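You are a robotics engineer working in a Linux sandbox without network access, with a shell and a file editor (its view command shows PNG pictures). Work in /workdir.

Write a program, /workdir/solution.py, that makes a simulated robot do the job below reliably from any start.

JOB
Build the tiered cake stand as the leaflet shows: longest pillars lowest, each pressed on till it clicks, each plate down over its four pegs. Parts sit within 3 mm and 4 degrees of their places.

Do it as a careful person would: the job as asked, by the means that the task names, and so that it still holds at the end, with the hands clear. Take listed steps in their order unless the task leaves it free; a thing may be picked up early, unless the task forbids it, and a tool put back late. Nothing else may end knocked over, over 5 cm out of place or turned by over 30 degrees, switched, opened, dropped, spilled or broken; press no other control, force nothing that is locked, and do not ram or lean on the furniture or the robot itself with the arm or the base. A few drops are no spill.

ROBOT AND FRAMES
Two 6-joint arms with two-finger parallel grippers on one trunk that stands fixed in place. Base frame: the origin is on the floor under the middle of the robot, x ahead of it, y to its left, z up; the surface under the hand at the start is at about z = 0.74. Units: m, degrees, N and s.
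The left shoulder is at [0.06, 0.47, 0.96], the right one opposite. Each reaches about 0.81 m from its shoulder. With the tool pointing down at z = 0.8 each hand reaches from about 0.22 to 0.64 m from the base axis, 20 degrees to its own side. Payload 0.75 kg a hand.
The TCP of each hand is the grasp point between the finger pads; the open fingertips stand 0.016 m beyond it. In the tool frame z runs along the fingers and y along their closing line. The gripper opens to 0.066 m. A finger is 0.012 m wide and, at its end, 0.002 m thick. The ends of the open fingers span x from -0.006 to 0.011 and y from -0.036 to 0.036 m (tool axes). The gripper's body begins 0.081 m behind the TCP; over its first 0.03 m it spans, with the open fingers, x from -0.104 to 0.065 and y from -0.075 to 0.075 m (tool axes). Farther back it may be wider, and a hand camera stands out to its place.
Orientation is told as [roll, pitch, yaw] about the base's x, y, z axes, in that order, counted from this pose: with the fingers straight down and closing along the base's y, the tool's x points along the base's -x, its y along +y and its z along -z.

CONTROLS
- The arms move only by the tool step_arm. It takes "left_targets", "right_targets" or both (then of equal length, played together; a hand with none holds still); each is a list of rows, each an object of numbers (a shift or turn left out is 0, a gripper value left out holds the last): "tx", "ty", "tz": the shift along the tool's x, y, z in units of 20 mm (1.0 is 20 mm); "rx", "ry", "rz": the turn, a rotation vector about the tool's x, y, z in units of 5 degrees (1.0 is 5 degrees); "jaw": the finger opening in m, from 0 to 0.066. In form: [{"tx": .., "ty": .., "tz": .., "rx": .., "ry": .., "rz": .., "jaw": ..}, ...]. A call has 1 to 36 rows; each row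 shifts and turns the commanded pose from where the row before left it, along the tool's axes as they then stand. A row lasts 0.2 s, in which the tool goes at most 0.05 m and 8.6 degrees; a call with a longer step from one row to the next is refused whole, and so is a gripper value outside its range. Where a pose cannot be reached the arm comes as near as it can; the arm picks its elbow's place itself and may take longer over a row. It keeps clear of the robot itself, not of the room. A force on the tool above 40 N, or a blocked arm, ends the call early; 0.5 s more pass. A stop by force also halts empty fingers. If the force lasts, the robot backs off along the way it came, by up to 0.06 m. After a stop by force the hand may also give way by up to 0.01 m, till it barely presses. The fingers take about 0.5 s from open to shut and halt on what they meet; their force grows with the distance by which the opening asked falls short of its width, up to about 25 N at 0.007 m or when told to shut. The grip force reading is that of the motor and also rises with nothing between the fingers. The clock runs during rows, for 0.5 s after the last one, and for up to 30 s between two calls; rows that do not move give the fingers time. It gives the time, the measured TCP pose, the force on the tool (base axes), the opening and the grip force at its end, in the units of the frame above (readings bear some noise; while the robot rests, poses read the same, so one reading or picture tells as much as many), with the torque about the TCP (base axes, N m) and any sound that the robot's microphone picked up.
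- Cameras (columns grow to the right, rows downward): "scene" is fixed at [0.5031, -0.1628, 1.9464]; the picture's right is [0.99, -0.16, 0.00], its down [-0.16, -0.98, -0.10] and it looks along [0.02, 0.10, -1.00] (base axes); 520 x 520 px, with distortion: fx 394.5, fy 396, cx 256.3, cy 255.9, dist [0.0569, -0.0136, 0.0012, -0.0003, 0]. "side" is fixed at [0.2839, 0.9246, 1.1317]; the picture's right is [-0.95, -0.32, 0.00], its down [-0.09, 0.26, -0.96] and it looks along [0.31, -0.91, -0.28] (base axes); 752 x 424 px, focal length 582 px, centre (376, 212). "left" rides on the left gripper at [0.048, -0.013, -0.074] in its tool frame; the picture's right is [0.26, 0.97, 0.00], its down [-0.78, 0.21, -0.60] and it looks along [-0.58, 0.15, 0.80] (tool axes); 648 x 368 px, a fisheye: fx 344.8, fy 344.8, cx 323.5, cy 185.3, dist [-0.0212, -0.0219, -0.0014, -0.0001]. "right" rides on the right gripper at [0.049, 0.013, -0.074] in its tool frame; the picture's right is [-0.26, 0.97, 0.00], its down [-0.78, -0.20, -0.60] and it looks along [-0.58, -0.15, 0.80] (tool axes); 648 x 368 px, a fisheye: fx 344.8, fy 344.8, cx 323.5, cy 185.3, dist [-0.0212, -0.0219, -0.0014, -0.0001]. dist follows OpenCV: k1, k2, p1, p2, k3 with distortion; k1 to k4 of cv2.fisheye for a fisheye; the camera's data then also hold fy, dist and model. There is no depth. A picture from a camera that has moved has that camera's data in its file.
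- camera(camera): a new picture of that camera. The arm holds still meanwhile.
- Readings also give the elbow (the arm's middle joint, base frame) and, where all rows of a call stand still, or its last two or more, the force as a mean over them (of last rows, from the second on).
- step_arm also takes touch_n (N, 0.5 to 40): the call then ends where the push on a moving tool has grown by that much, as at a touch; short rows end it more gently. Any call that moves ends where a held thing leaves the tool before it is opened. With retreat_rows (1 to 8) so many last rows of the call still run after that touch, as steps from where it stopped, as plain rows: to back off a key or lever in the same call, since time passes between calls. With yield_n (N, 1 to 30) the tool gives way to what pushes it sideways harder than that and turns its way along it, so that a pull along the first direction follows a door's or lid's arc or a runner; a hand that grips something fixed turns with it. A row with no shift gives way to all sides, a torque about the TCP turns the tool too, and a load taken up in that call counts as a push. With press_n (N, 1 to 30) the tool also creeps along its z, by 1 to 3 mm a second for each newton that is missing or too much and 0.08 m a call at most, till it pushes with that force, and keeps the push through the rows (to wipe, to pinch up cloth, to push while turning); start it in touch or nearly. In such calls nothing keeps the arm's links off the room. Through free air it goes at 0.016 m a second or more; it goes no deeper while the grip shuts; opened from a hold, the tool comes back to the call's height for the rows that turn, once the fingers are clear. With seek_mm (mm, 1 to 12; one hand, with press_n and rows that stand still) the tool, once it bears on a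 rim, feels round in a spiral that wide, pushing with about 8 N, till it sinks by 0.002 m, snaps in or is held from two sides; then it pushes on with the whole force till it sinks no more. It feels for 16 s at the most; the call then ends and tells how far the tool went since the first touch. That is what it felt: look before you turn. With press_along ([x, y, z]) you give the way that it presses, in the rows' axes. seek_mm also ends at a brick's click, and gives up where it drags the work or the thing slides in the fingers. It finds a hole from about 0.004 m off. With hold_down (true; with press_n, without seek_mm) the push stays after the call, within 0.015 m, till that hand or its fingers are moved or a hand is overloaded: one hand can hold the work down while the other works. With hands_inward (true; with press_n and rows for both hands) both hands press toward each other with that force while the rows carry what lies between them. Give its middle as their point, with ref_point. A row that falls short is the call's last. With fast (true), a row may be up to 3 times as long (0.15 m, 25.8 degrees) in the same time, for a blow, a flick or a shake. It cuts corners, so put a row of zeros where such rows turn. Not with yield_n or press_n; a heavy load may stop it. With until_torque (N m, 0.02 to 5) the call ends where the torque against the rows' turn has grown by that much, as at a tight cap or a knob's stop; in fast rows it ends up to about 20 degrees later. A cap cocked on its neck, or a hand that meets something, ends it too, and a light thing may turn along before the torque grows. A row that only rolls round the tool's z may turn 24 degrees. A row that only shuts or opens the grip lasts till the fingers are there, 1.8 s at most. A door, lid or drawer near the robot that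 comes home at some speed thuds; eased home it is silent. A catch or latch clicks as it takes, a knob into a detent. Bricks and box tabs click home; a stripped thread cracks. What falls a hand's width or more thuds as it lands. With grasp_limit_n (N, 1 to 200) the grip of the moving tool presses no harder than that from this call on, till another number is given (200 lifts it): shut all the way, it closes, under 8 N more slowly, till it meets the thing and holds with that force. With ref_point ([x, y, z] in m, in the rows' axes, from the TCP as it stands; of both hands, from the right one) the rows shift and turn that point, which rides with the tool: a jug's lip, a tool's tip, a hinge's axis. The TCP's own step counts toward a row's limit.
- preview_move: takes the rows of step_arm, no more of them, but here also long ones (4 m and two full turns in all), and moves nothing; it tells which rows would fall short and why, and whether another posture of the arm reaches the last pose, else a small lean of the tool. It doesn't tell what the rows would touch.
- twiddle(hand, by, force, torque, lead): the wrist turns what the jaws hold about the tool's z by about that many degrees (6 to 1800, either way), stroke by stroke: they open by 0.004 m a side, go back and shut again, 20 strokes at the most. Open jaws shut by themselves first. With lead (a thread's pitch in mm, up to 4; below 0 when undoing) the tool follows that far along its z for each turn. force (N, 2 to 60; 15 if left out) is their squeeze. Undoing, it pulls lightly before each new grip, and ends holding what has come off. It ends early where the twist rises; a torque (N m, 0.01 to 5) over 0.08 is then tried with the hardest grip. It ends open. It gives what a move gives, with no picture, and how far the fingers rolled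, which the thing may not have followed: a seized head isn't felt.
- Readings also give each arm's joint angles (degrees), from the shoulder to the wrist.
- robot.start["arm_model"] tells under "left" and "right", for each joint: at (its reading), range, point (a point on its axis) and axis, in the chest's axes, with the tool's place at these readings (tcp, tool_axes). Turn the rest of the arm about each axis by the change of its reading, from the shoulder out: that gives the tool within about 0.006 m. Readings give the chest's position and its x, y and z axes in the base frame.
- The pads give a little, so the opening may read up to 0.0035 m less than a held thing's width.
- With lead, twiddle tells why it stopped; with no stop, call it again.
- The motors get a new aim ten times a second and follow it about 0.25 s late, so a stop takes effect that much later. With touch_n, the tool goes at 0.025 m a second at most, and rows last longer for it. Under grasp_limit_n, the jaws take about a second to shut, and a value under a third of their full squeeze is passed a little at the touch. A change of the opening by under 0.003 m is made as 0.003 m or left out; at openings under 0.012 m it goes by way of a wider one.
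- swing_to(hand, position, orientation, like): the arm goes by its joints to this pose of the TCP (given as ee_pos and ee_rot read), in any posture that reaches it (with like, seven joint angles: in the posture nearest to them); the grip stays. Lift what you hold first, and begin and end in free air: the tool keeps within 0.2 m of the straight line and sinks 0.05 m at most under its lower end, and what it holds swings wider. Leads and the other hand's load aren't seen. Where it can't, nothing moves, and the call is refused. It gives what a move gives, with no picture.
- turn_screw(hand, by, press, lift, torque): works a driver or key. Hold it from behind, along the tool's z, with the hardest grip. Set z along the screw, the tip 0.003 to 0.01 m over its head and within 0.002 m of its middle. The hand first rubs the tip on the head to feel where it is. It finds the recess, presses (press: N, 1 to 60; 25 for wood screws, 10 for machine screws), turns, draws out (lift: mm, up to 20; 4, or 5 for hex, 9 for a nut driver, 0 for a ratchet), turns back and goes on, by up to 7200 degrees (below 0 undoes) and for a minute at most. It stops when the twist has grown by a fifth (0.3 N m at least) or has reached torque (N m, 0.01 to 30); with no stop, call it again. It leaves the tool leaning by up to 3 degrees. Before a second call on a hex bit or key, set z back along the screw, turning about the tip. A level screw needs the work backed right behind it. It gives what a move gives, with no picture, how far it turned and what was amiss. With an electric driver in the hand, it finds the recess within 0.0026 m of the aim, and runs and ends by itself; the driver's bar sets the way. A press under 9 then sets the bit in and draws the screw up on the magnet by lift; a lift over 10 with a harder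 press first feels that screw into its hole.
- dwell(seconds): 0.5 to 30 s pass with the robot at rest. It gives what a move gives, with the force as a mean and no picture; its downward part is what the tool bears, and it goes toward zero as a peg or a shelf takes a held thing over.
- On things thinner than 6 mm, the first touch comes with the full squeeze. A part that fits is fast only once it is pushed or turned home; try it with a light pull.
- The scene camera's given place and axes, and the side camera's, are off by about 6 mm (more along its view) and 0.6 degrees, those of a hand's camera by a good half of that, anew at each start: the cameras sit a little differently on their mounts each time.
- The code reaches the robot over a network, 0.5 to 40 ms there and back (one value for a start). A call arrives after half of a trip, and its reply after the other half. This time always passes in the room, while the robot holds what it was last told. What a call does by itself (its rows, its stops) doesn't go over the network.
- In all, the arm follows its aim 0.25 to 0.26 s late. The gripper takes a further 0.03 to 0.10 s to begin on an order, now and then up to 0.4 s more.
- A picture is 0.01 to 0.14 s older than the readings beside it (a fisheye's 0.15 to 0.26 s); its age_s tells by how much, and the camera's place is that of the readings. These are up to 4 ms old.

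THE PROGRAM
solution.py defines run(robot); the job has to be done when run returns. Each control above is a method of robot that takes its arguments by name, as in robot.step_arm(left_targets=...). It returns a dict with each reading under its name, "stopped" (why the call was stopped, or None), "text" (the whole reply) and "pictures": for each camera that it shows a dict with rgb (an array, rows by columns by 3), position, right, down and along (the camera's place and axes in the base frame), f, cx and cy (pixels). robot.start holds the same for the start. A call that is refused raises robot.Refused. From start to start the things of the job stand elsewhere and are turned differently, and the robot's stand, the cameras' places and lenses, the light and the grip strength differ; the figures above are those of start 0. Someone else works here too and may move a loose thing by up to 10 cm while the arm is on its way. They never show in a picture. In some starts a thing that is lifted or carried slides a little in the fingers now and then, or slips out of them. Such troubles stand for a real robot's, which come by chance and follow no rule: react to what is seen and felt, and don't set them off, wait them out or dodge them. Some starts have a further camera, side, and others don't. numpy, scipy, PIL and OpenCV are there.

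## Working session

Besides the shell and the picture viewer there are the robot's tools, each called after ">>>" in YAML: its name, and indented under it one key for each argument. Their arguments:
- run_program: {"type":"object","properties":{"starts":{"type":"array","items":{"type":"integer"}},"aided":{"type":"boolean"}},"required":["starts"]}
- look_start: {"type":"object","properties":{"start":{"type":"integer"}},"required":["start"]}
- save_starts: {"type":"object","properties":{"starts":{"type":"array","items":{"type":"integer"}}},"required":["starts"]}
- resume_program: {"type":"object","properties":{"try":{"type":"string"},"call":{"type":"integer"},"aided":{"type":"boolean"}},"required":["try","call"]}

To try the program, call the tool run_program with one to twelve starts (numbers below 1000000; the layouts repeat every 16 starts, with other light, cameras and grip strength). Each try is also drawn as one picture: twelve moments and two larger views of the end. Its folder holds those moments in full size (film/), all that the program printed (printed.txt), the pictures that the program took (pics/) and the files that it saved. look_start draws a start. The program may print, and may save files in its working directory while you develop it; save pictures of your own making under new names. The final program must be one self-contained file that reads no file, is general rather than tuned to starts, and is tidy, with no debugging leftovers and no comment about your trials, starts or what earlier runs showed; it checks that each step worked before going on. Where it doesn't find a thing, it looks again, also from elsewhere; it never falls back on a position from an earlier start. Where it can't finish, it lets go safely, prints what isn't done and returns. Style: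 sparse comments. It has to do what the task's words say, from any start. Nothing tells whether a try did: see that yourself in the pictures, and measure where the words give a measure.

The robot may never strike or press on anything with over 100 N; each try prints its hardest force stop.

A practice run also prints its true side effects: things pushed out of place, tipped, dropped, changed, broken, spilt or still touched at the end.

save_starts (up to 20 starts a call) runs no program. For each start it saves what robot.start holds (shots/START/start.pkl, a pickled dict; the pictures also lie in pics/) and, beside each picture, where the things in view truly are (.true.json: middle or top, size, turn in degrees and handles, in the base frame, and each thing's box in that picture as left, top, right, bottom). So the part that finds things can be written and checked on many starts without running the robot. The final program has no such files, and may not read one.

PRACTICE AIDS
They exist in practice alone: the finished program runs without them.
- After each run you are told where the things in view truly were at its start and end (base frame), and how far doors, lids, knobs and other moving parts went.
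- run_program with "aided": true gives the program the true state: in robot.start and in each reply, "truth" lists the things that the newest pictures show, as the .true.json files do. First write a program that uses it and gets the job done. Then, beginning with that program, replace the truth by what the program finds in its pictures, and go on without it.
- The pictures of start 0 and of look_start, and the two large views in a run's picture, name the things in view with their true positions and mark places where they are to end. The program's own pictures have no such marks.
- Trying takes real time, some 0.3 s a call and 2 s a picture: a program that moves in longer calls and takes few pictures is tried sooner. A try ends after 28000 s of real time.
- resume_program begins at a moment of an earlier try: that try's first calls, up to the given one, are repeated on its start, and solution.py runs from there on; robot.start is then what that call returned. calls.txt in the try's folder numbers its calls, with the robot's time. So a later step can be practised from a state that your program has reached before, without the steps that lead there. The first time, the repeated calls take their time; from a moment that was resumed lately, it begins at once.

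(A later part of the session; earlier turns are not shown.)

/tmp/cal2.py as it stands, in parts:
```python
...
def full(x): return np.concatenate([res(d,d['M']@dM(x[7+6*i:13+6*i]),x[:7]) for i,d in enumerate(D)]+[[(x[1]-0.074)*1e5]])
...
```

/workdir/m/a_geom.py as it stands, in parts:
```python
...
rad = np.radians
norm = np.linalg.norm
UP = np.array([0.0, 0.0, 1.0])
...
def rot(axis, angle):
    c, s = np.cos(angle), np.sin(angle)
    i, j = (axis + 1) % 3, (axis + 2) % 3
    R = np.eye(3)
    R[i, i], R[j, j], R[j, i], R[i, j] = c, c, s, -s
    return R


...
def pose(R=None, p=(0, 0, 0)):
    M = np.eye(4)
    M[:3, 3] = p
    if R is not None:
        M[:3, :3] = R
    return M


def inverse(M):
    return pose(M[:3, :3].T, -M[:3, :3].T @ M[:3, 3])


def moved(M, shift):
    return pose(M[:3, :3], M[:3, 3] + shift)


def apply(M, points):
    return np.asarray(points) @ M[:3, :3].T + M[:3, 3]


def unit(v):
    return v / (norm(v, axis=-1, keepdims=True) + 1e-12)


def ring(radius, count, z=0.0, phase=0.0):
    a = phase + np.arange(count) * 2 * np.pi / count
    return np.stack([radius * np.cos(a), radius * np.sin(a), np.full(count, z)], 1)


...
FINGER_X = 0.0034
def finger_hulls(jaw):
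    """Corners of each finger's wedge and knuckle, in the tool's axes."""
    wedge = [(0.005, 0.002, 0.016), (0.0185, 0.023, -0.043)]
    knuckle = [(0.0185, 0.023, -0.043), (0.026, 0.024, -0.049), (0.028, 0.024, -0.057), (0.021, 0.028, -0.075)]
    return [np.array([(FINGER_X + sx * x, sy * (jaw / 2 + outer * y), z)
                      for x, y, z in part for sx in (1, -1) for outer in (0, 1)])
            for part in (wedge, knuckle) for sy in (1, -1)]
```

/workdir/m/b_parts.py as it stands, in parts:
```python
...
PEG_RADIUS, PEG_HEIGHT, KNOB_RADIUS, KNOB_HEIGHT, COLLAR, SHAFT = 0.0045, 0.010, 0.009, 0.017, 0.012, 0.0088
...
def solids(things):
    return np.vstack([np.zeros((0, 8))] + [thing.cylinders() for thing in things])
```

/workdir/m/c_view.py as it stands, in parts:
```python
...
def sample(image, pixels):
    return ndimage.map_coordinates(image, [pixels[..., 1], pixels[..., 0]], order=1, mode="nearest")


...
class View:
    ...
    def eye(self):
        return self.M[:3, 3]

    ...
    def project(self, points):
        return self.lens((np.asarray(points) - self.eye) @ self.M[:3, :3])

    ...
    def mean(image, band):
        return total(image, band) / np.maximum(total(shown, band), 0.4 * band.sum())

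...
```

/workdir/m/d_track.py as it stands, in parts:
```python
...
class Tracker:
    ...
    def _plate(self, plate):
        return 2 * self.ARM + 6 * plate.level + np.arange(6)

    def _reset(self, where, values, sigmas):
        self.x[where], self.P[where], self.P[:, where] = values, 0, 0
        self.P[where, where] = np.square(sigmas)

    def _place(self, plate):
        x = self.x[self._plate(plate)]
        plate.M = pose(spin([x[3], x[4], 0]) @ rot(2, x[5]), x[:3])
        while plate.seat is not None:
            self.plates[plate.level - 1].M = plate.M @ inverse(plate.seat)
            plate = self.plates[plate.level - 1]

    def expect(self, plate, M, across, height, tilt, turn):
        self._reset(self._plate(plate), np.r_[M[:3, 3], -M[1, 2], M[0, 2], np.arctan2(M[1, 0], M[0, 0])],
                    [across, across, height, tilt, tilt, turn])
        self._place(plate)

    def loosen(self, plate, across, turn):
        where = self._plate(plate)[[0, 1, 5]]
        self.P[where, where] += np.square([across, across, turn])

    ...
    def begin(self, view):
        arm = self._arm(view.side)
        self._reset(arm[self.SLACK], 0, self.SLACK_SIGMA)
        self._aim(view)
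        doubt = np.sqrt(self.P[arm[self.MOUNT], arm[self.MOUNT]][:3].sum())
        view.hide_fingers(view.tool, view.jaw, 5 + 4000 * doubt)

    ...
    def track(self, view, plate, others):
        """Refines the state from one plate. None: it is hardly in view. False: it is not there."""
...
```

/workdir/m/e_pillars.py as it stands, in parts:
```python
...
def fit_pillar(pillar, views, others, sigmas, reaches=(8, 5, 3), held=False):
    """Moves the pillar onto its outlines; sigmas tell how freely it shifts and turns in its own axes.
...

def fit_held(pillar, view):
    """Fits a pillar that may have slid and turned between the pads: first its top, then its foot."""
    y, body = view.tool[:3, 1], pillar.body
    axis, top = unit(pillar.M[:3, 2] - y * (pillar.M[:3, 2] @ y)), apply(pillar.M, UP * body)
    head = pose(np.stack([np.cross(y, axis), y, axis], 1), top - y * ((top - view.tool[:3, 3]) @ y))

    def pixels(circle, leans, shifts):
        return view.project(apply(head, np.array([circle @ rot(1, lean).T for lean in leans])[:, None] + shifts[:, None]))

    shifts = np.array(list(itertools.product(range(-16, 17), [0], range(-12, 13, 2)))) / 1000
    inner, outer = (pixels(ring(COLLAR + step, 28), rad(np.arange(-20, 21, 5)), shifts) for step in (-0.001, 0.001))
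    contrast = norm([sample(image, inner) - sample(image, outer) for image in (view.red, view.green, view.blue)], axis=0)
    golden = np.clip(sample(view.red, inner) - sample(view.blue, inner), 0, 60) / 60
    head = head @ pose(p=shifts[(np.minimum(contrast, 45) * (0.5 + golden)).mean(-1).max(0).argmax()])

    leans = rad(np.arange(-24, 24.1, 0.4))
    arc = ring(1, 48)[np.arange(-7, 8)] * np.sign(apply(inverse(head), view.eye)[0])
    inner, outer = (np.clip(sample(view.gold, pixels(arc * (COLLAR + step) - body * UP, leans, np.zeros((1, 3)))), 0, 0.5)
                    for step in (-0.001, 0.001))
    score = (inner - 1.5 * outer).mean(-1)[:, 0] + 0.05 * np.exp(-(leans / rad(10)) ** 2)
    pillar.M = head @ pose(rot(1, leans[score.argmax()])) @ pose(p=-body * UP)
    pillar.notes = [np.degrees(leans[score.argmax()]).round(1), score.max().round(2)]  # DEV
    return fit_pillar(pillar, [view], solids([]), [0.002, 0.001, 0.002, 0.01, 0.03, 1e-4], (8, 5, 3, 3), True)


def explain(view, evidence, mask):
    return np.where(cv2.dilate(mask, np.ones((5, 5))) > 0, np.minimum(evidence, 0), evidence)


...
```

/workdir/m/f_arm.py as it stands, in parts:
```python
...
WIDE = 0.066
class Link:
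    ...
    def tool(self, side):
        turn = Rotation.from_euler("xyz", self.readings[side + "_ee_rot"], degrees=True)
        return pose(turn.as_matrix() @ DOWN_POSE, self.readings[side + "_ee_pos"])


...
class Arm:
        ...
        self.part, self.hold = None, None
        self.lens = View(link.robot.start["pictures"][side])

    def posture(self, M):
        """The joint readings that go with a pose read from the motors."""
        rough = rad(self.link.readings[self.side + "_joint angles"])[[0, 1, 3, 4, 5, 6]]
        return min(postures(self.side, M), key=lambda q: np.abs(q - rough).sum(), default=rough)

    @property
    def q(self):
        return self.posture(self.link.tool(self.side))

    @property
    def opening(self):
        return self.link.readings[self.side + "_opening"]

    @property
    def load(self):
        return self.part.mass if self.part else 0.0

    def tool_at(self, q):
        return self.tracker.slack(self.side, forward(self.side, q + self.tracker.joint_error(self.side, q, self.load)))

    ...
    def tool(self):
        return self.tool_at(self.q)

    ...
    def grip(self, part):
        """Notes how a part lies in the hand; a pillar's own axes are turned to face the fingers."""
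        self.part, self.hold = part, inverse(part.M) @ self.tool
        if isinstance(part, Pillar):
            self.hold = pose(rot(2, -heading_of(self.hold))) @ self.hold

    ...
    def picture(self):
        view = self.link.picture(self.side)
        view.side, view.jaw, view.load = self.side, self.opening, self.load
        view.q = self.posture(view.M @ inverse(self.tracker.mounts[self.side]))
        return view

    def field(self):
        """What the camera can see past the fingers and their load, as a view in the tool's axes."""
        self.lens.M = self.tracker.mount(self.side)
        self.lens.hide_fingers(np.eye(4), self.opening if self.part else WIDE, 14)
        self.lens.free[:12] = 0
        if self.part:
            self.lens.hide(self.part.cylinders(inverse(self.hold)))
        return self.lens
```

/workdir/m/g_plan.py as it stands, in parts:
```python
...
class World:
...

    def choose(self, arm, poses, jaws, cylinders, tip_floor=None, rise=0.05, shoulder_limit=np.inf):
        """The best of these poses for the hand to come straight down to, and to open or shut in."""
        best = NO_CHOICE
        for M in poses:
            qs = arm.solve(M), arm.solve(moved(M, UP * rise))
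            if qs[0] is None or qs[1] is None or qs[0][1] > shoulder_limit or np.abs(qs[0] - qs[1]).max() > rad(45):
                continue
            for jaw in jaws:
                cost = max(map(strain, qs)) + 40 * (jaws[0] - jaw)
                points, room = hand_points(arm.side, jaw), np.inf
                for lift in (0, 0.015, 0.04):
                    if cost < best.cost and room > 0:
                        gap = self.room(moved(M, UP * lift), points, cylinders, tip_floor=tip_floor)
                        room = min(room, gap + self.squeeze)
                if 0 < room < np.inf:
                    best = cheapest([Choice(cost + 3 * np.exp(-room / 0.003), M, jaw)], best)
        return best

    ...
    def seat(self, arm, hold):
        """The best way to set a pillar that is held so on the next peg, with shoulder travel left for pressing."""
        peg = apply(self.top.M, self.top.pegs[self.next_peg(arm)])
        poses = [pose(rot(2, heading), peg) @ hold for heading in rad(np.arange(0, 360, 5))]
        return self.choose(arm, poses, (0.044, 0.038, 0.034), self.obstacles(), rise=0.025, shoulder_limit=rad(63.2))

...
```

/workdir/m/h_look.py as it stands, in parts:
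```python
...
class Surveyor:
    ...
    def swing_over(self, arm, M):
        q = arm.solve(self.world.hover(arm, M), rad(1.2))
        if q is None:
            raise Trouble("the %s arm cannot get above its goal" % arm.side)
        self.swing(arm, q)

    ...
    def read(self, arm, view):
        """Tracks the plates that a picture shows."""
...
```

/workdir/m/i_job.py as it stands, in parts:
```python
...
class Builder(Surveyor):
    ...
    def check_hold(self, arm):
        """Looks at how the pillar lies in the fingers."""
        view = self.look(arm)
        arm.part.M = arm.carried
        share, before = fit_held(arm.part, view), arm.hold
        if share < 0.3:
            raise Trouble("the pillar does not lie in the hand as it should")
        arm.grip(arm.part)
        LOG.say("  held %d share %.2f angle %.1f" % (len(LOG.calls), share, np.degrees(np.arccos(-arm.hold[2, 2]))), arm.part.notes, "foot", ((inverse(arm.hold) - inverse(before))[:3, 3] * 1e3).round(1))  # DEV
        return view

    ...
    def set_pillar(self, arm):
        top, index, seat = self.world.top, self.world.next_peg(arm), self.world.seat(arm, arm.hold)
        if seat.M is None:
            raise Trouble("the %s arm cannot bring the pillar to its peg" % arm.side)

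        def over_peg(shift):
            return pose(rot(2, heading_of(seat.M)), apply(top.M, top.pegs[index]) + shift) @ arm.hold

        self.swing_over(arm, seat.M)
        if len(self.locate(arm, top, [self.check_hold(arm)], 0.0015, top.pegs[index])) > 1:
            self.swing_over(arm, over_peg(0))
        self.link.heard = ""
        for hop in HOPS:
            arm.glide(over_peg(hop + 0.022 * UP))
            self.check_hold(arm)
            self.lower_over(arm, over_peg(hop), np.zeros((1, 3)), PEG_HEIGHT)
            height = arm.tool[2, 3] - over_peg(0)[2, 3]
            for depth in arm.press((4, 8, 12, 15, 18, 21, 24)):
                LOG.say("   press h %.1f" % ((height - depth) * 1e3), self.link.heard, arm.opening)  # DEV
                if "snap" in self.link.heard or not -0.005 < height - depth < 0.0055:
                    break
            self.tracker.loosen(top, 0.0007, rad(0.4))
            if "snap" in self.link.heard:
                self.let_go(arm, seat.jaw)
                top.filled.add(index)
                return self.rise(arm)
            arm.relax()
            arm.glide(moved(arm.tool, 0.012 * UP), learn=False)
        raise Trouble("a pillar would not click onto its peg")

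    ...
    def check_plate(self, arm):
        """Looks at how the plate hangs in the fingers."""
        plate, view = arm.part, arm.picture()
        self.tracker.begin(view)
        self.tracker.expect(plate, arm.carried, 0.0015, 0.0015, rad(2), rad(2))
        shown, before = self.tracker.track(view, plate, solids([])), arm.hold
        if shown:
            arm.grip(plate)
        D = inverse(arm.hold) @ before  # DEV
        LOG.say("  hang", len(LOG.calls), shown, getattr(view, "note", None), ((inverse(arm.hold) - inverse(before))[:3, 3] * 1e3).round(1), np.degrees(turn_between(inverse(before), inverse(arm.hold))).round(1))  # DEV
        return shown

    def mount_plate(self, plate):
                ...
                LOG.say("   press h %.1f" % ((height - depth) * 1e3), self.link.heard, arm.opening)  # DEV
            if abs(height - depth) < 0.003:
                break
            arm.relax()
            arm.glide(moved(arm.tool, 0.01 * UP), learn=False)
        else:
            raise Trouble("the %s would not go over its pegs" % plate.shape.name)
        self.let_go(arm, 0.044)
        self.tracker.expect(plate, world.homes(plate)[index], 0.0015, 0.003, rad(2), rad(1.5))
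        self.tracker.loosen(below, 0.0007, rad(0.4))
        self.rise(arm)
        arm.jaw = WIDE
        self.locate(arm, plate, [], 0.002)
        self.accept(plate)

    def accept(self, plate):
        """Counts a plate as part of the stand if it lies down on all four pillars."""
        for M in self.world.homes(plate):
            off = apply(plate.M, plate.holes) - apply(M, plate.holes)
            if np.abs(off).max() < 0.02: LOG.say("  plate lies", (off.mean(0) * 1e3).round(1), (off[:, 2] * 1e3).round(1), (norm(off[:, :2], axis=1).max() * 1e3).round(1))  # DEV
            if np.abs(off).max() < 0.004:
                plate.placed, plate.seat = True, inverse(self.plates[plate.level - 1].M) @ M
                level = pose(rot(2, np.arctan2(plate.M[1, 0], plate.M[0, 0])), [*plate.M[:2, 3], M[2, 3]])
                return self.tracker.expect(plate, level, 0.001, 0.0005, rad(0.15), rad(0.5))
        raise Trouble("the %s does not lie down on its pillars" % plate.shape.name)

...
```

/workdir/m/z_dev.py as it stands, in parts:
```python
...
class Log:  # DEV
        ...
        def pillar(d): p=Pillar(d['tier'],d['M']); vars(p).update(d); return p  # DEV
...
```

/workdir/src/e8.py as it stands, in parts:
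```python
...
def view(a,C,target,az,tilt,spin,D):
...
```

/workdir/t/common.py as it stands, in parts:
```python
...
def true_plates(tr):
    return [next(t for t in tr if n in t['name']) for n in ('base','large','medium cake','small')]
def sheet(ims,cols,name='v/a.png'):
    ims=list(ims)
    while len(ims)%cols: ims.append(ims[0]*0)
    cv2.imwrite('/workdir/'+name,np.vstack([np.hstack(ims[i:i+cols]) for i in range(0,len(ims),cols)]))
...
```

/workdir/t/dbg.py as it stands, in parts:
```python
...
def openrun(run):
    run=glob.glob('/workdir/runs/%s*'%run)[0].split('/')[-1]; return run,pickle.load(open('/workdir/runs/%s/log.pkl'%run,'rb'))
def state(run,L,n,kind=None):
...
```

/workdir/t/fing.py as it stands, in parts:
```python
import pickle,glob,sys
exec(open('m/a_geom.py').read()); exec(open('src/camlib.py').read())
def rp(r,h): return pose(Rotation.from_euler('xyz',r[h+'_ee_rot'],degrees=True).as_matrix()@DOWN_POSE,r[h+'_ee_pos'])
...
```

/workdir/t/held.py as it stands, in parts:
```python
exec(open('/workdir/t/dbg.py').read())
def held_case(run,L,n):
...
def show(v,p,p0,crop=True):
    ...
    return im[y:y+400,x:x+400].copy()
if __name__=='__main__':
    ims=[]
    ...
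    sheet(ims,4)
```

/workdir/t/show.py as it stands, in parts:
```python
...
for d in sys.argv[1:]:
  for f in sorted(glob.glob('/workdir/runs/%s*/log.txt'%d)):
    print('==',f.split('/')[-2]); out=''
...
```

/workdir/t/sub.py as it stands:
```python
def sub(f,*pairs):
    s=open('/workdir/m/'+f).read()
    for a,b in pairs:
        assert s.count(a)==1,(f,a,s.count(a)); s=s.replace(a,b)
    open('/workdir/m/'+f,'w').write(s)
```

View /workdir/v/a.png

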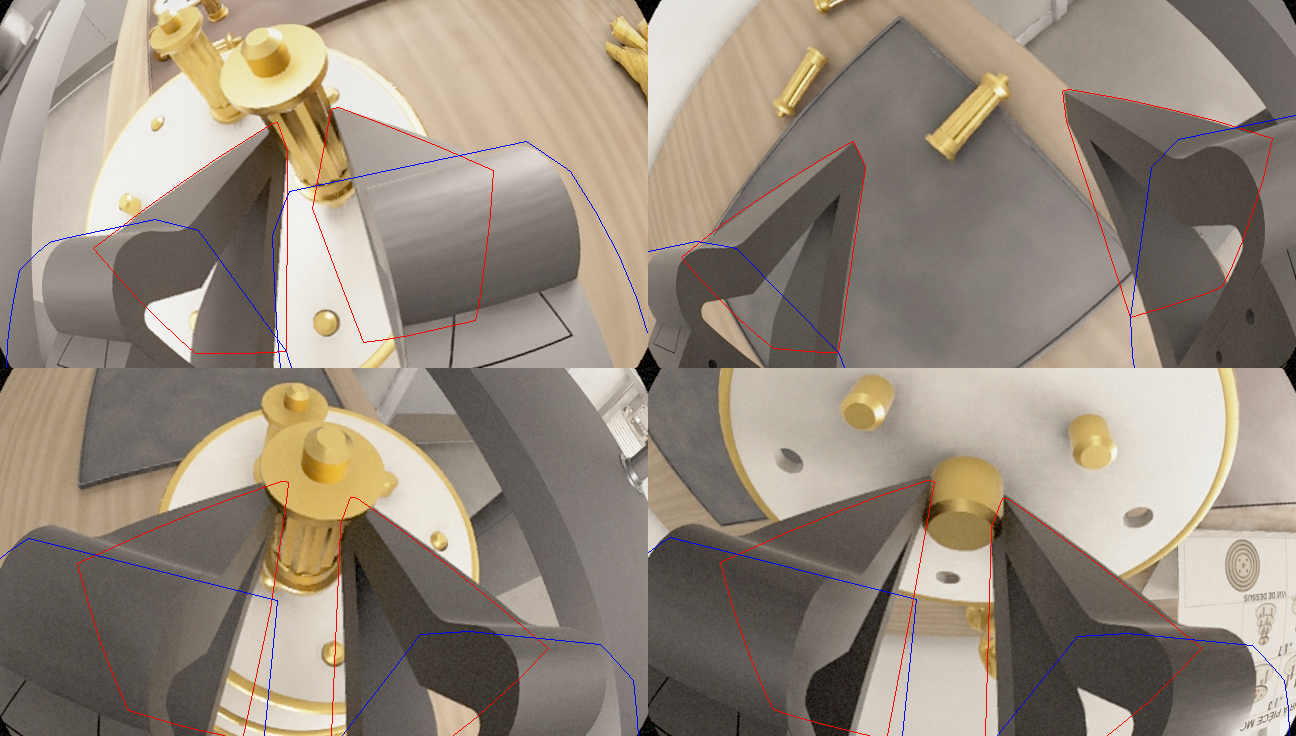

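```bash
cd /workdir; python3 - <<'E'
exec(open('t/sub.py').read())
sub('a_geom.py',
('''    wedge = [(0.005, 0.002, 0.016), (0.0185, 0.023, -0.043)]
    knuckle = [(0.0185, 0.023, -0.043), (0.026, 0.024, -0.049), (0.028, 0.024, -0.057), (0.021, 0.028, -0.075)]
    return [np.array([(FINGER_X + sx * x, sy * (jaw / 2 + outer * y), z)
                      for x, y, z in part for sx in (1, -1) for outer in (0, 1)])
''','''    wedge = [(0.005, 0, 0.002, 0.016), (0.0185, 0.001, 0.023, -0.043)]
    knuckle = wedge[1:] + [(0.026, 0.004, 0.024, -0.049), (0.028, 0.004, 0.024, -0.057), (0.021, 0.003, 0.028, -0.075)]
    return [np.array([(FINGER_X + sx * x, sy * (jaw / 2 + y), z) for x, *ys, z in part for sx in (1, -1) for y in ys])
'''))
sub('f_arm.py',
('''    @property
    def load(self):''','''    @property
    def gap(self):
        """How far apart the fingers stand; the pads give when they grip."""
        return self.opening + (0.005 if self.part else 0)

    @property
    def load(self):'''),
('self.side, self.opening, self.load','self.side, self.gap, self.load'),
('self.opening if self.part else WIDE, 14','self.gap if self.part else WIDE, 14'))
sub('d_track.py',
('''    def expect(self, plate, M, across, height, tilt, turn):
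        self._reset(self._plate(plate), np.r_[M[:3, 3], -M[1, 2], M[0, 2], np.arctan2(M[1, 0], M[0, 0])],
                    [across, across, height, tilt, tilt, turn])
        self._place(plate)
''','''    def expect(self, plate, M, across, height, tilt, turn, on=None):
        """Sets a plate's pose and how sure it is, if need be against another plate that it stands on."""
        where = self._plate(plate)
        self._reset(where, np.r_[M[:3, 3], -M[1, 2], M[0, 2], np.arctan2(M[1, 0], M[0, 0])],
                    [across, across, height, tilt, tilt, turn])
        if on:
            tie = np.eye(len(self.x))
            tie[where, self._plate(on)] = 1
            self.P = tie @ self.P @ tie.T
        self._place(plate)

    def track_held(self, view, plate, M):
        """Fits a plate that hangs in the hand at about M. That tells nothing about the arm."""
        self.begin(view)
        x, P = self.x.copy(), self.P
        self.P = 1e-4 * P
        self.expect(plate, M, 0.0025, 0.002, rad(2), rad(3))
        shown = self.track(view, plate, solids([]))
        self.x, self.P, M = x, P, plate.M
        self.expect(plate, M, 0.01, 0.01, rad(3), rad(5))
        return shown
'''))
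sub('i_job.py',
('''        self.tracker.begin(view)
        self.tracker.expect(plate, arm.carried, 0.0015, 0.0015, rad(2), rad(2))
        shown, before = self.tracker.track(view, plate, solids([])), arm.hold
''','''        self.tracker.begin(view)
        shown, before = self.tracker.track_held(view, plate, arm.carried), arm.hold
'''),
('0.0015, 0.003, rad(2), rad(1.5))','0.0015, 0.003, rad(2), rad(1.5), below)'),
('''                plate.placed, plate.seat = True, inverse(self.plates[plate.level - 1].M) @ M
                level = pose(rot(2, np.arctan2(plate.M[1, 0], plate.M[0, 0])), [*plate.M[:2, 3], M[2, 3]])
                return self.tracker.expect(plate, level, 0.001, 0.0005, rad(0.15), rad(0.5))
''','''                below = self.world.top
                plate.placed, plate.seat = True, inverse(below.M) @ M
                return self.tracker.expect(plate, M, 0.001, 0.0002, rad(0.1), rad(1), below)
'''),
('''        self.swing_over(arm, seat.M)
        if len(''','''        self.swing_over(arm, seat.M)
        self.tracker.loosen(top, 0.001, rad(0.7))
        if len('''),
('if share < 0.3:','if share < 0.2:'))
sub('d_track.py',('''        self.begin(view)
        x, P =''','''        x, P ='''))
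s=open('m/e_pillars.py').read()
a=s.index('def fit_held'); b=s.index('def explain')
s=s[:a]+'''def edge_field(view, spread):
    """Strength and way of the colour edges, as the cosine and sine of twice their normal's angle."""
    slopes = np.array([np.gradient(image) for image in (view.red, view.green, view.blue)])
    yy, xx, xy = (slopes[:, 0] ** 2).sum(0), (slopes[:, 1] ** 2).sum(0), slopes.prod(1).sum(0)
    scale = cv2.dilate(xx + yy, np.ones((3, 3))) + 16
    return [cv2.GaussianBlur(image / scale, (0, 0), spread) for image in (xx - yy, 2 * xy)]


def fit_head(view, head):
    """Fits the rings on top of a held pillar; head lies in the middle of its top face. Gives it and its score."""
    facing = np.arctan2(*apply(inverse(head), view.eye)[1::-1])
    arcs = [(COLLAR, 0, np.arange(0, 360, 12)), (0.0022, 0.007, np.arange(0, 360, 45)),
            (0.0045, 0.0047, np.arange(0, 360, 30)), (0.0045, 0, np.arange(-60, 61, 20))]
    points, beside = (np.vstack([ring(radius, 1, z, facing + rad(angle) + step) for radius, z, angles in arcs for angle in angles])
                      for step in (0, 0.01))
    for spread, spans, steps in ((2.0, (13, 2.4, 10, 16), (0.65, 0.6, 2.5, 8)), (0.8, (1.2, 0.75, 2.5, 4), (0.2, 0.15, 0.5, 4))):
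        cosine, sine = edge_field(view, spread)
        *offsets, leans = (np.arange(-span, span + 1e-9, step) for span, step in zip(spans, steps))
        ray = unit(apply(inverse(head), view.eye) * [1, 0, 1])
        shifts = np.array(list(itertools.product(*offsets))) @ [np.cross([0, 1, 0], ray), [0, 1, 0], ray] / 1000
        trials = []
        for lean in rad(leans):
            turned = head @ pose(rot(1, lean))
            tx, ty = unit(view.project(apply(turned, beside)) - view.project(apply(turned, points))).T
            pixels = view.project(apply(turned, points) + (shifts @ head[:3, :3].T)[:, None])
            scores = ((ty ** 2 - tx ** 2) * sample(cosine, pixels) - 2 * tx * ty * sample(sine, pixels)).mean(1)
            trials.append((scores.max() - 0.1 * lean ** 2, moved(turned, head[:3, :3] @ shifts[scores.argmax()])))
        score, head = max(trials, key=lambda trial: trial[0])
    return head, score


def fit_held(pillar, view):
    """Fits a pillar that may have slid and turned between the pads: first its top, then its foot. Gives a score."""
    y, body = view.tool[:3, 1], pillar.body
    axis, top = unit(pillar.M[:3, 2] - y * (pillar.M[:3, 2] @ y)), apply(pillar.M, UP * body)
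    head = pose(np.stack([np.cross(y, axis), y, axis], 1), top - y * ((top - view.tool[:3, 3]) @ y))
    fitted, score = fit_head(view, head)
    head[:3, 3] = fitted[:3, 3]
    leans = rad(np.arange(-24, 24.1, 0.4))
    arc = ring(1, 48)[np.arange(-7, 8)] * np.sign(apply(inverse(head), view.eye)[0])
    inner, outer = (view.project(apply(head, [(arc * (COLLAR + step) - body * UP) @ rot(1, lean).T for lean in leans]))
                    for step in (-0.001, 0.001))
    drop = (np.clip(sample(view.gold, inner), 0, 0.5) - 1.5 * np.clip(sample(view.gold, outer), 0, 0.5)).mean(1)
    lean = leans[np.argmax(drop + 0.05 * np.exp(-(leans / rad(10)) ** 2))]
    pillar.M = head @ pose(rot(1, lean)) @ pose(p=-body * UP)
    pillar.notes = [np.degrees(lean).round(1), drop.max().round(2)]  # DEV
    fit_pillar(pillar, [view], solids([]), [0.0007, 0.0007, 0.001, 0.015, 0.02, 1e-4], (4, 3, 3), True)
    return score


'''+s[b:]
open('m/e_pillars.py','w').write(s)
E
cat > t/held2.py <<'E'
exec(open('/workdir/t/held.py').read().split("if __name__")[0])
def cases(pats):
    for pat in pats:
      for d in sorted(glob.glob('/workdir/runs/%s*'%pat)):
        run,L=openrun(d.split('/')[-1])
        ns=sorted({int(l.split()[1]) for l in open(d+'/log.txt') if l.split()[:1]==['held'] or 'not lie in the hand' in l})
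        for n in ns: yield run,L,n
if __name__=='__main__':
  out=[]; ims=[]
  for run,L,n in cases(sys.argv[1:]):
    b,arm,v=held_case(run,L,n); p0=copy.deepcopy(arm.part); t0=time.time(); s=fit_held(arm.part,v); p=arm.part
    T=L['calls'][n-1]['r'].get('truth',[]); top=b.world.top
    tp=[t for t in T if ('base','large','medium cake')[top.level] in t['name']]; c=apply(p.M,UP*(p.body+0.007)/2)
    tq=min((t for t in T if 'pillar' in t['name']),key=lambda t:norm(c-t['centre']))
    e=np.full(3,np.nan) if not tp else (c-top.M[:3,3]-np.array(tq['centre'])+np.r_[tp[0]['centre'][:2],(0.758,0.837,0.902)[top.level]])*1e3
    out.append((s,*e,np.degrees(np.arccos(p.M[2,2]))-tq['tilt'],run,n,time.time()-t0)); im=show(v,p,p0); cv2.putText(im,'%s:%d %.2f'%(run[-2:],n,s),(5,390),0,0.6,(0,255,255),2); ims.append(im)
  A=np.array([o[:5] for o in out]); print(len(A),'score',np.percentile(A[:,0],[0,10,50,90]),'err mean',np.nanmean(A[:,1:],0),'sd',np.nanstd(A[:,1:],0),'t',out[-1][-1])
  bad=np.nan_to_num(np.abs(A[:,1:]/[1,1,2,1]).max(1))/3+0.15/A[:,0]; idx=np.argsort(-bad)[:8]
  for i in idx: print(out[i][5],out[i][6],A[i].round(2))
  sheet([ims[i] for i in idx],4)
E
python3 t/held2.py 019 015
```

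```text
71 score [0.198 0.237 0.377 0.44 ] err mean [-0.781  2.501 -5.942 -0.796] sd [ 1.341  5.169 11.161  1.656] t 0.18983078002929688
019_start17 361 [  0.24  -1.8   14.01 -29.44  -3.69]
019_start17 253 [  0.24  -3.13  13.71 -28.33  -2.95]
019_start17 278 [  0.24  -2.43  12.99 -28.02  -4.09]
019_start17 348 [  0.24  -2.93  13.36 -27.79  -4.66]
019_start17 235 [  0.25  -2.7   13.06 -27.82  -3.33]
019_start17 265 [  0.24  -1.88  12.68 -27.63  -3.34]
019_start17 286 [  0.24  -1.91  13.34 -26.99  -3.99]
019_start17 212 [  0.24  -2.44  12.78 -26.41  -3.39]
```

View /workdir/v/a.png

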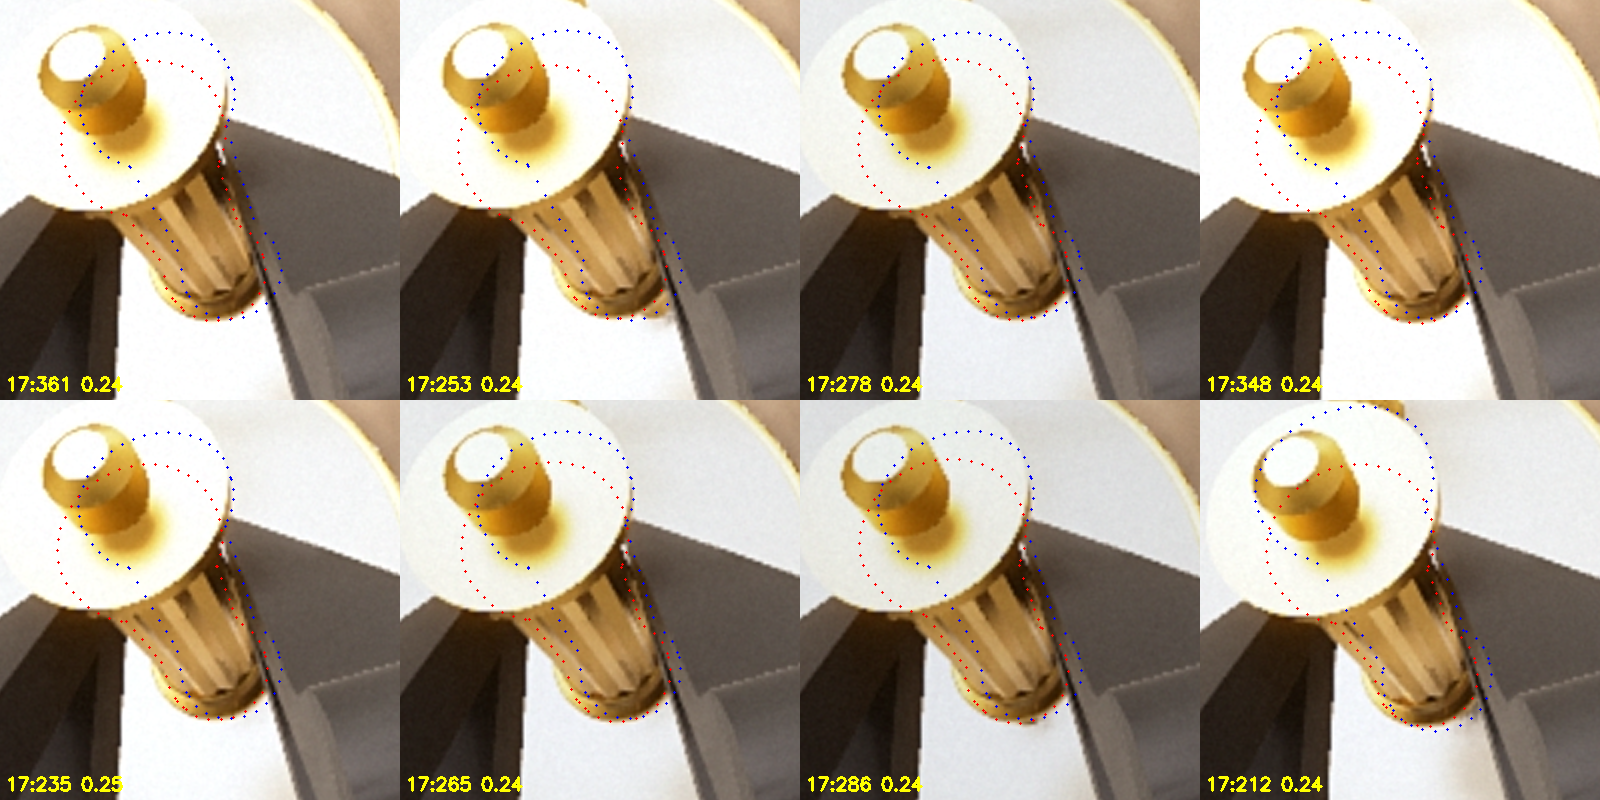

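```bash
cd /workdir; sed -i 's/        for n in ns: yield run,L,n/        for n in ns:\n            if not (run=="019_start17" and n>198): yield run,L,n/' t/held2.py; python3 - <<'E'
exec(open('t/held2.py').read().split("if __name__")[0])
# ring scores over radius/height with the head fixed at the fit
acc={}
for i,(run,L,n) in enumerate(cases(['019','015'])):
    if i%2: continue
    b,arm,v=held_case(run,L,n); p=arm.part; s=fit_held(p,v)
    if s<0.33: continue
    head=p.M@pose(p=UP*p.body); c,sn=edge_field(v,0.6); f=np.arctan2(*apply(inverse(head),v.eye)[1::-1])
    def sc(r,z,ang):
        P,Q=(np.vstack([ring(r,1,z,f+rad(a)+st) for a in ang]) for st in (0,0.01)); px=v.project(apply(head,P)); tx,ty=unit(v.project(apply(head,Q))-px).T
        return ((ty**2-tx**2)*sample(c,px)-2*tx*ty*sample(sn,px)).mean()
    for name,ang,R,Z in (('top',range(0,360,20),np.arange(16,32,2),np.arange(60,82,3)),('shoulder',range(0,360,20),np.arange(38,52,2),np.arange(33,56,3)),('foot',range(-60,61,15),np.arange(38,52,2),[-3,0,3]),('collar',range(0,360,12),np.arange(114,127,2),[-6,-3,0,3,6])):
        for r in R:
            for z in Z: acc.setdefault(name,{}).setdefault((r,z),[]).append(sc(r/1e4,z/1e4,ang))
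for name,d in acc.items(): print(name,[(int(k[0]),int(k[1]),round(float(np.mean(d[k])),2)) for k in sorted(d,key=lambda k:-np.mean(d[k]))[:4]])
E
python3 t/held2.py 019 015
```

```text
55 score [0.198 0.268 0.4   0.447] err mean [-0.334 -0.157 -0.207 -0.147] sd [1.165 1.409 3.526 1.077] t 0.19623613357543945
019_start19 280 [ 0.2  -1.2  -5.76 15.36  5.44]
019_start17 145 [  0.27  -0.57   1.81 -12.28   1.73]
019_start19 102 [ 0.29 -1.17  2.72 -9.61  0.56]
019_start16 126 [ 0.3  -0.69  2.14 -7.86  0.25]
019_start19 75 [ 0.32 -2.24  0.97 -7.15  0.07]
019_start19 245 [ 0.27 -3.06 -2.82 -1.16  2.74]
019_start19 268 [ 0.25 -2.62  2.32 -3.02  0.12]
019_start19 235 [ 0.23 -2.4   1.6  -0.81 -0.48]Traceback (most recent call last):
  File "<stdin>", line 1, in <module>
  File "<string>", line 1
    exec(open('/workdir/t/held.py').read().split("
                                                 ^
SyntaxError: unterminated string literal (detected at line 1)
```

View /workdir/v/a.png

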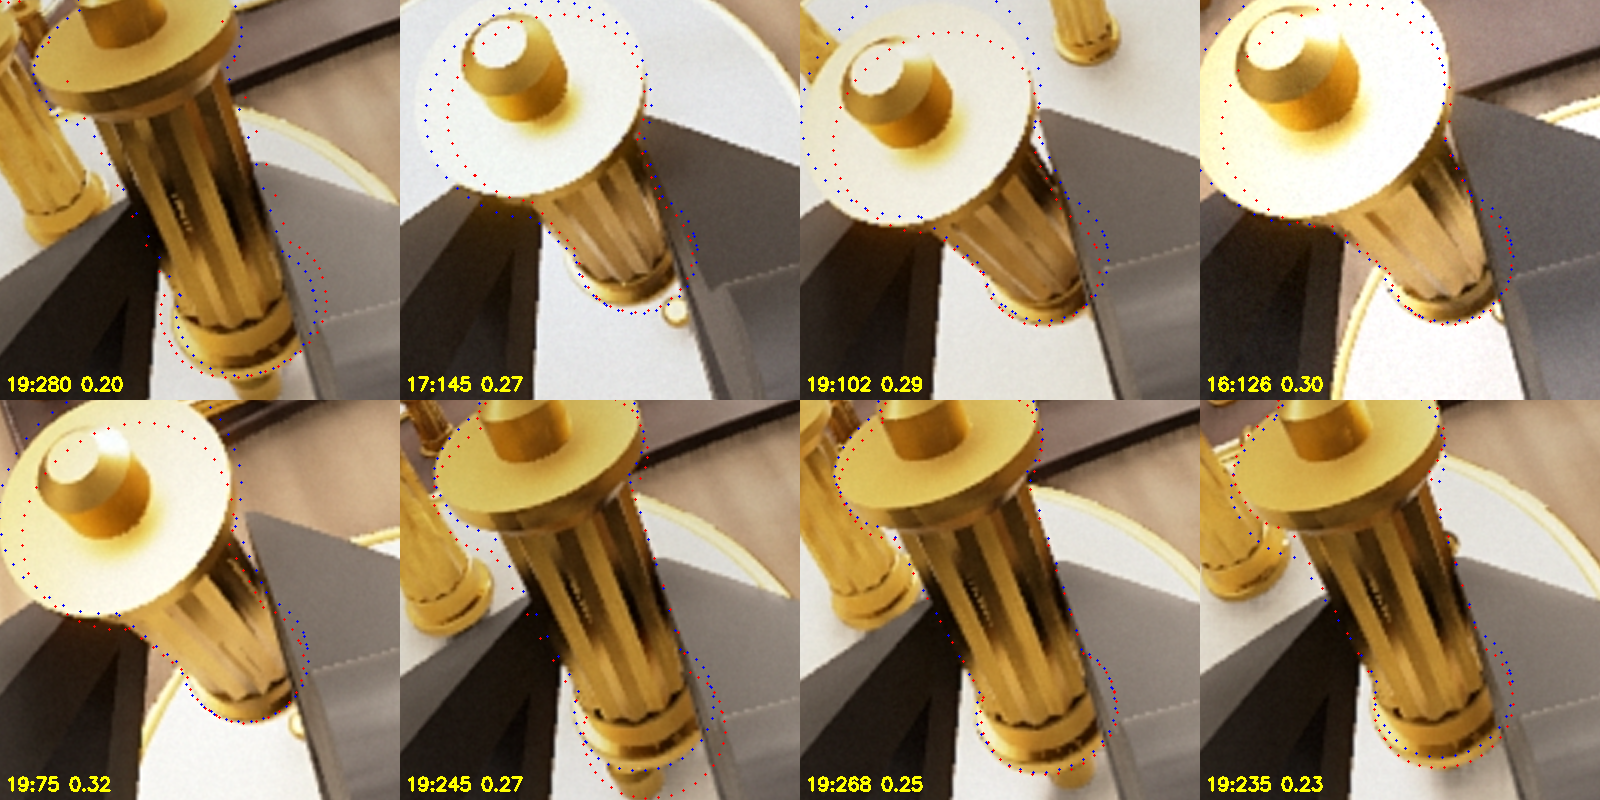

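```bash
cd /workdir; cat > t/tune.py <<'E'
exec(open('/workdir/t/held2.py').read().rsplit("if __name__",1)[0])
from scipy.optimize import minimize
acc={}
for i,(run,L,n) in enumerate(cases(['019','015'])):
    b,arm,v=held_case(run,L,n); p=arm.part; s=fit_held(p,v)
    if s<0.38: continue
    head=p.M@pose(p=UP*p.body); c,sn=edge_field(v,0.7); f=np.arctan2(*apply(inverse(head),v.eye)[1::-1])
    def sc(r,z,ang,H):
        P,Q=(np.vstack([ring(r,1,z,f+rad(a)+st) for a in ang]) for st in (0,0.01)); px=v.project(apply(H,P)); tx,ty=unit(v.project(apply(H,Q))-px).T
        return ((ty**2-tx**2)*sample(c,px)-2*tx*ty*sample(sn,px)).mean()
    r=minimize(lambda x:-sc(COLLAR,0,range(0,360,8),head@pose(p=x/1e3)),np.zeros(3),method='Nelder-Mead',options=dict(initial_simplex=np.vstack([np.zeros(3),np.eye(3)*0.4]),xatol=0.02,fatol=1e-3))
    acc.setdefault('shift',{}).setdefault((0,0),[]).append(r.x[2]); acc.setdefault('collar',{}).setdefault((0,0),[]).append(-r.fun); head=head@pose(p=r.x/1e3)
    for name,ang,R,Z in (('top',range(0,360,20),np.arange(14,30,2),np.arange(58,82,3)),('shoulder',range(0,360,20),np.arange(32,48,2),np.arange(33,56,3)),('foot',range(-60,61,15),np.arange(32,48,2),[0]),('under',range(-50,51,10),np.arange(112,124,2),np.arange(-36,-12,3))):
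        for r in R:
            for z in Z: acc.setdefault(name,{}).setdefault((r,z),[]).append(sc(r/1e4,z/1e4,ang,head))
for name,d in acc.items(): print(name,[(int(k[0]),int(k[1]),round(float(np.mean(d[k])),2)) for k in sorted(d,key=lambda k:-np.mean(d[k]))[:4]])
E
python3 t/tune.py
```

```text
shift [(0, 0, -1.41)]
collar [(0, 0, 0.6)]
top [(24, 79, 0.41), (26, 79, 0.38), (24, 76, 0.31), (26, 76, 0.29)]
shoulder [(44, 54, 0.31), (46, 54, 0.29), (42, 54, 0.28), (42, 51, 0.23)]
foot [(44, 0, 0.58), (46, 0, 0.56), (42, 0, 0.34), (40, 0, 0.1)]
under [(116, -15, 0.51), (114, -18, 0.5), (114, -15, 0.48), (114, -21, 0.46)]
```

```bash
cd /workdir; python3 - <<'E'
exec(open('t/sub.py').read())
sub('e_pillars.py',('(0.0022, 0.007, np','(0.0025, 0.008, np'),('(0.0045, 0.0047, np','(PEG_RADIUS, 0.0055, np'),('(0.0045, 0, np','(PEG_RADIUS, 0, np'))
E
sed -i 's/p.body+0.007/p.body+0.008/' t/held2.py; python3 t/held2.py 019 015; python3 t/tune.py
```

```text
55 score [0.199 0.368 0.467 0.511] err mean [-0.261 -0.268  0.973 -0.093] sd [1.103 1.104 2.146 1.308] t 0.16525721549987793
019_start19 280 [ 0.2  -1.19 -4.3  13.99  6.31]
019_start19 245 [ 0.25 -2.85  0.04 -3.2   5.6 ]
019_start17 47 [ 0.51  1.54 -2.94  1.97 -0.61]
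019_start19 451 [ 0.27  2.08 -0.07  0.74 -1.67]
019_start19 268 [ 0.36 -2.5   1.72 -0.57 -0.22]
019_start19 235 [ 0.32 -2.33  2.32 -0.98  0.41]
019_start19 258 [ 0.33 -1.98  1.39 -0.13  0.43]
019_start17 74 [ 0.46  1.01 -2.01  0.35 -0.21]
shift [(0, 0, -1.34)]
collar [(0, 0, 0.57)]
top [(24, 79, 0.4), (26, 79, 0.38), (24, 76, 0.29), (26, 76, 0.27)]
shoulder [(44, 54, 0.29), (46, 54, 0.28), (42, 54, 0.26), (42, 51, 0.21)]
foot [(44, 0, 0.57), (46, 0, 0.55), (42, 0, 0.34), (40, 0, 0.1)]
under [(116, -15, 0.48), (114, -18, 0.47), (114, -15, 0.46), (114, -21, 0.43)]
```

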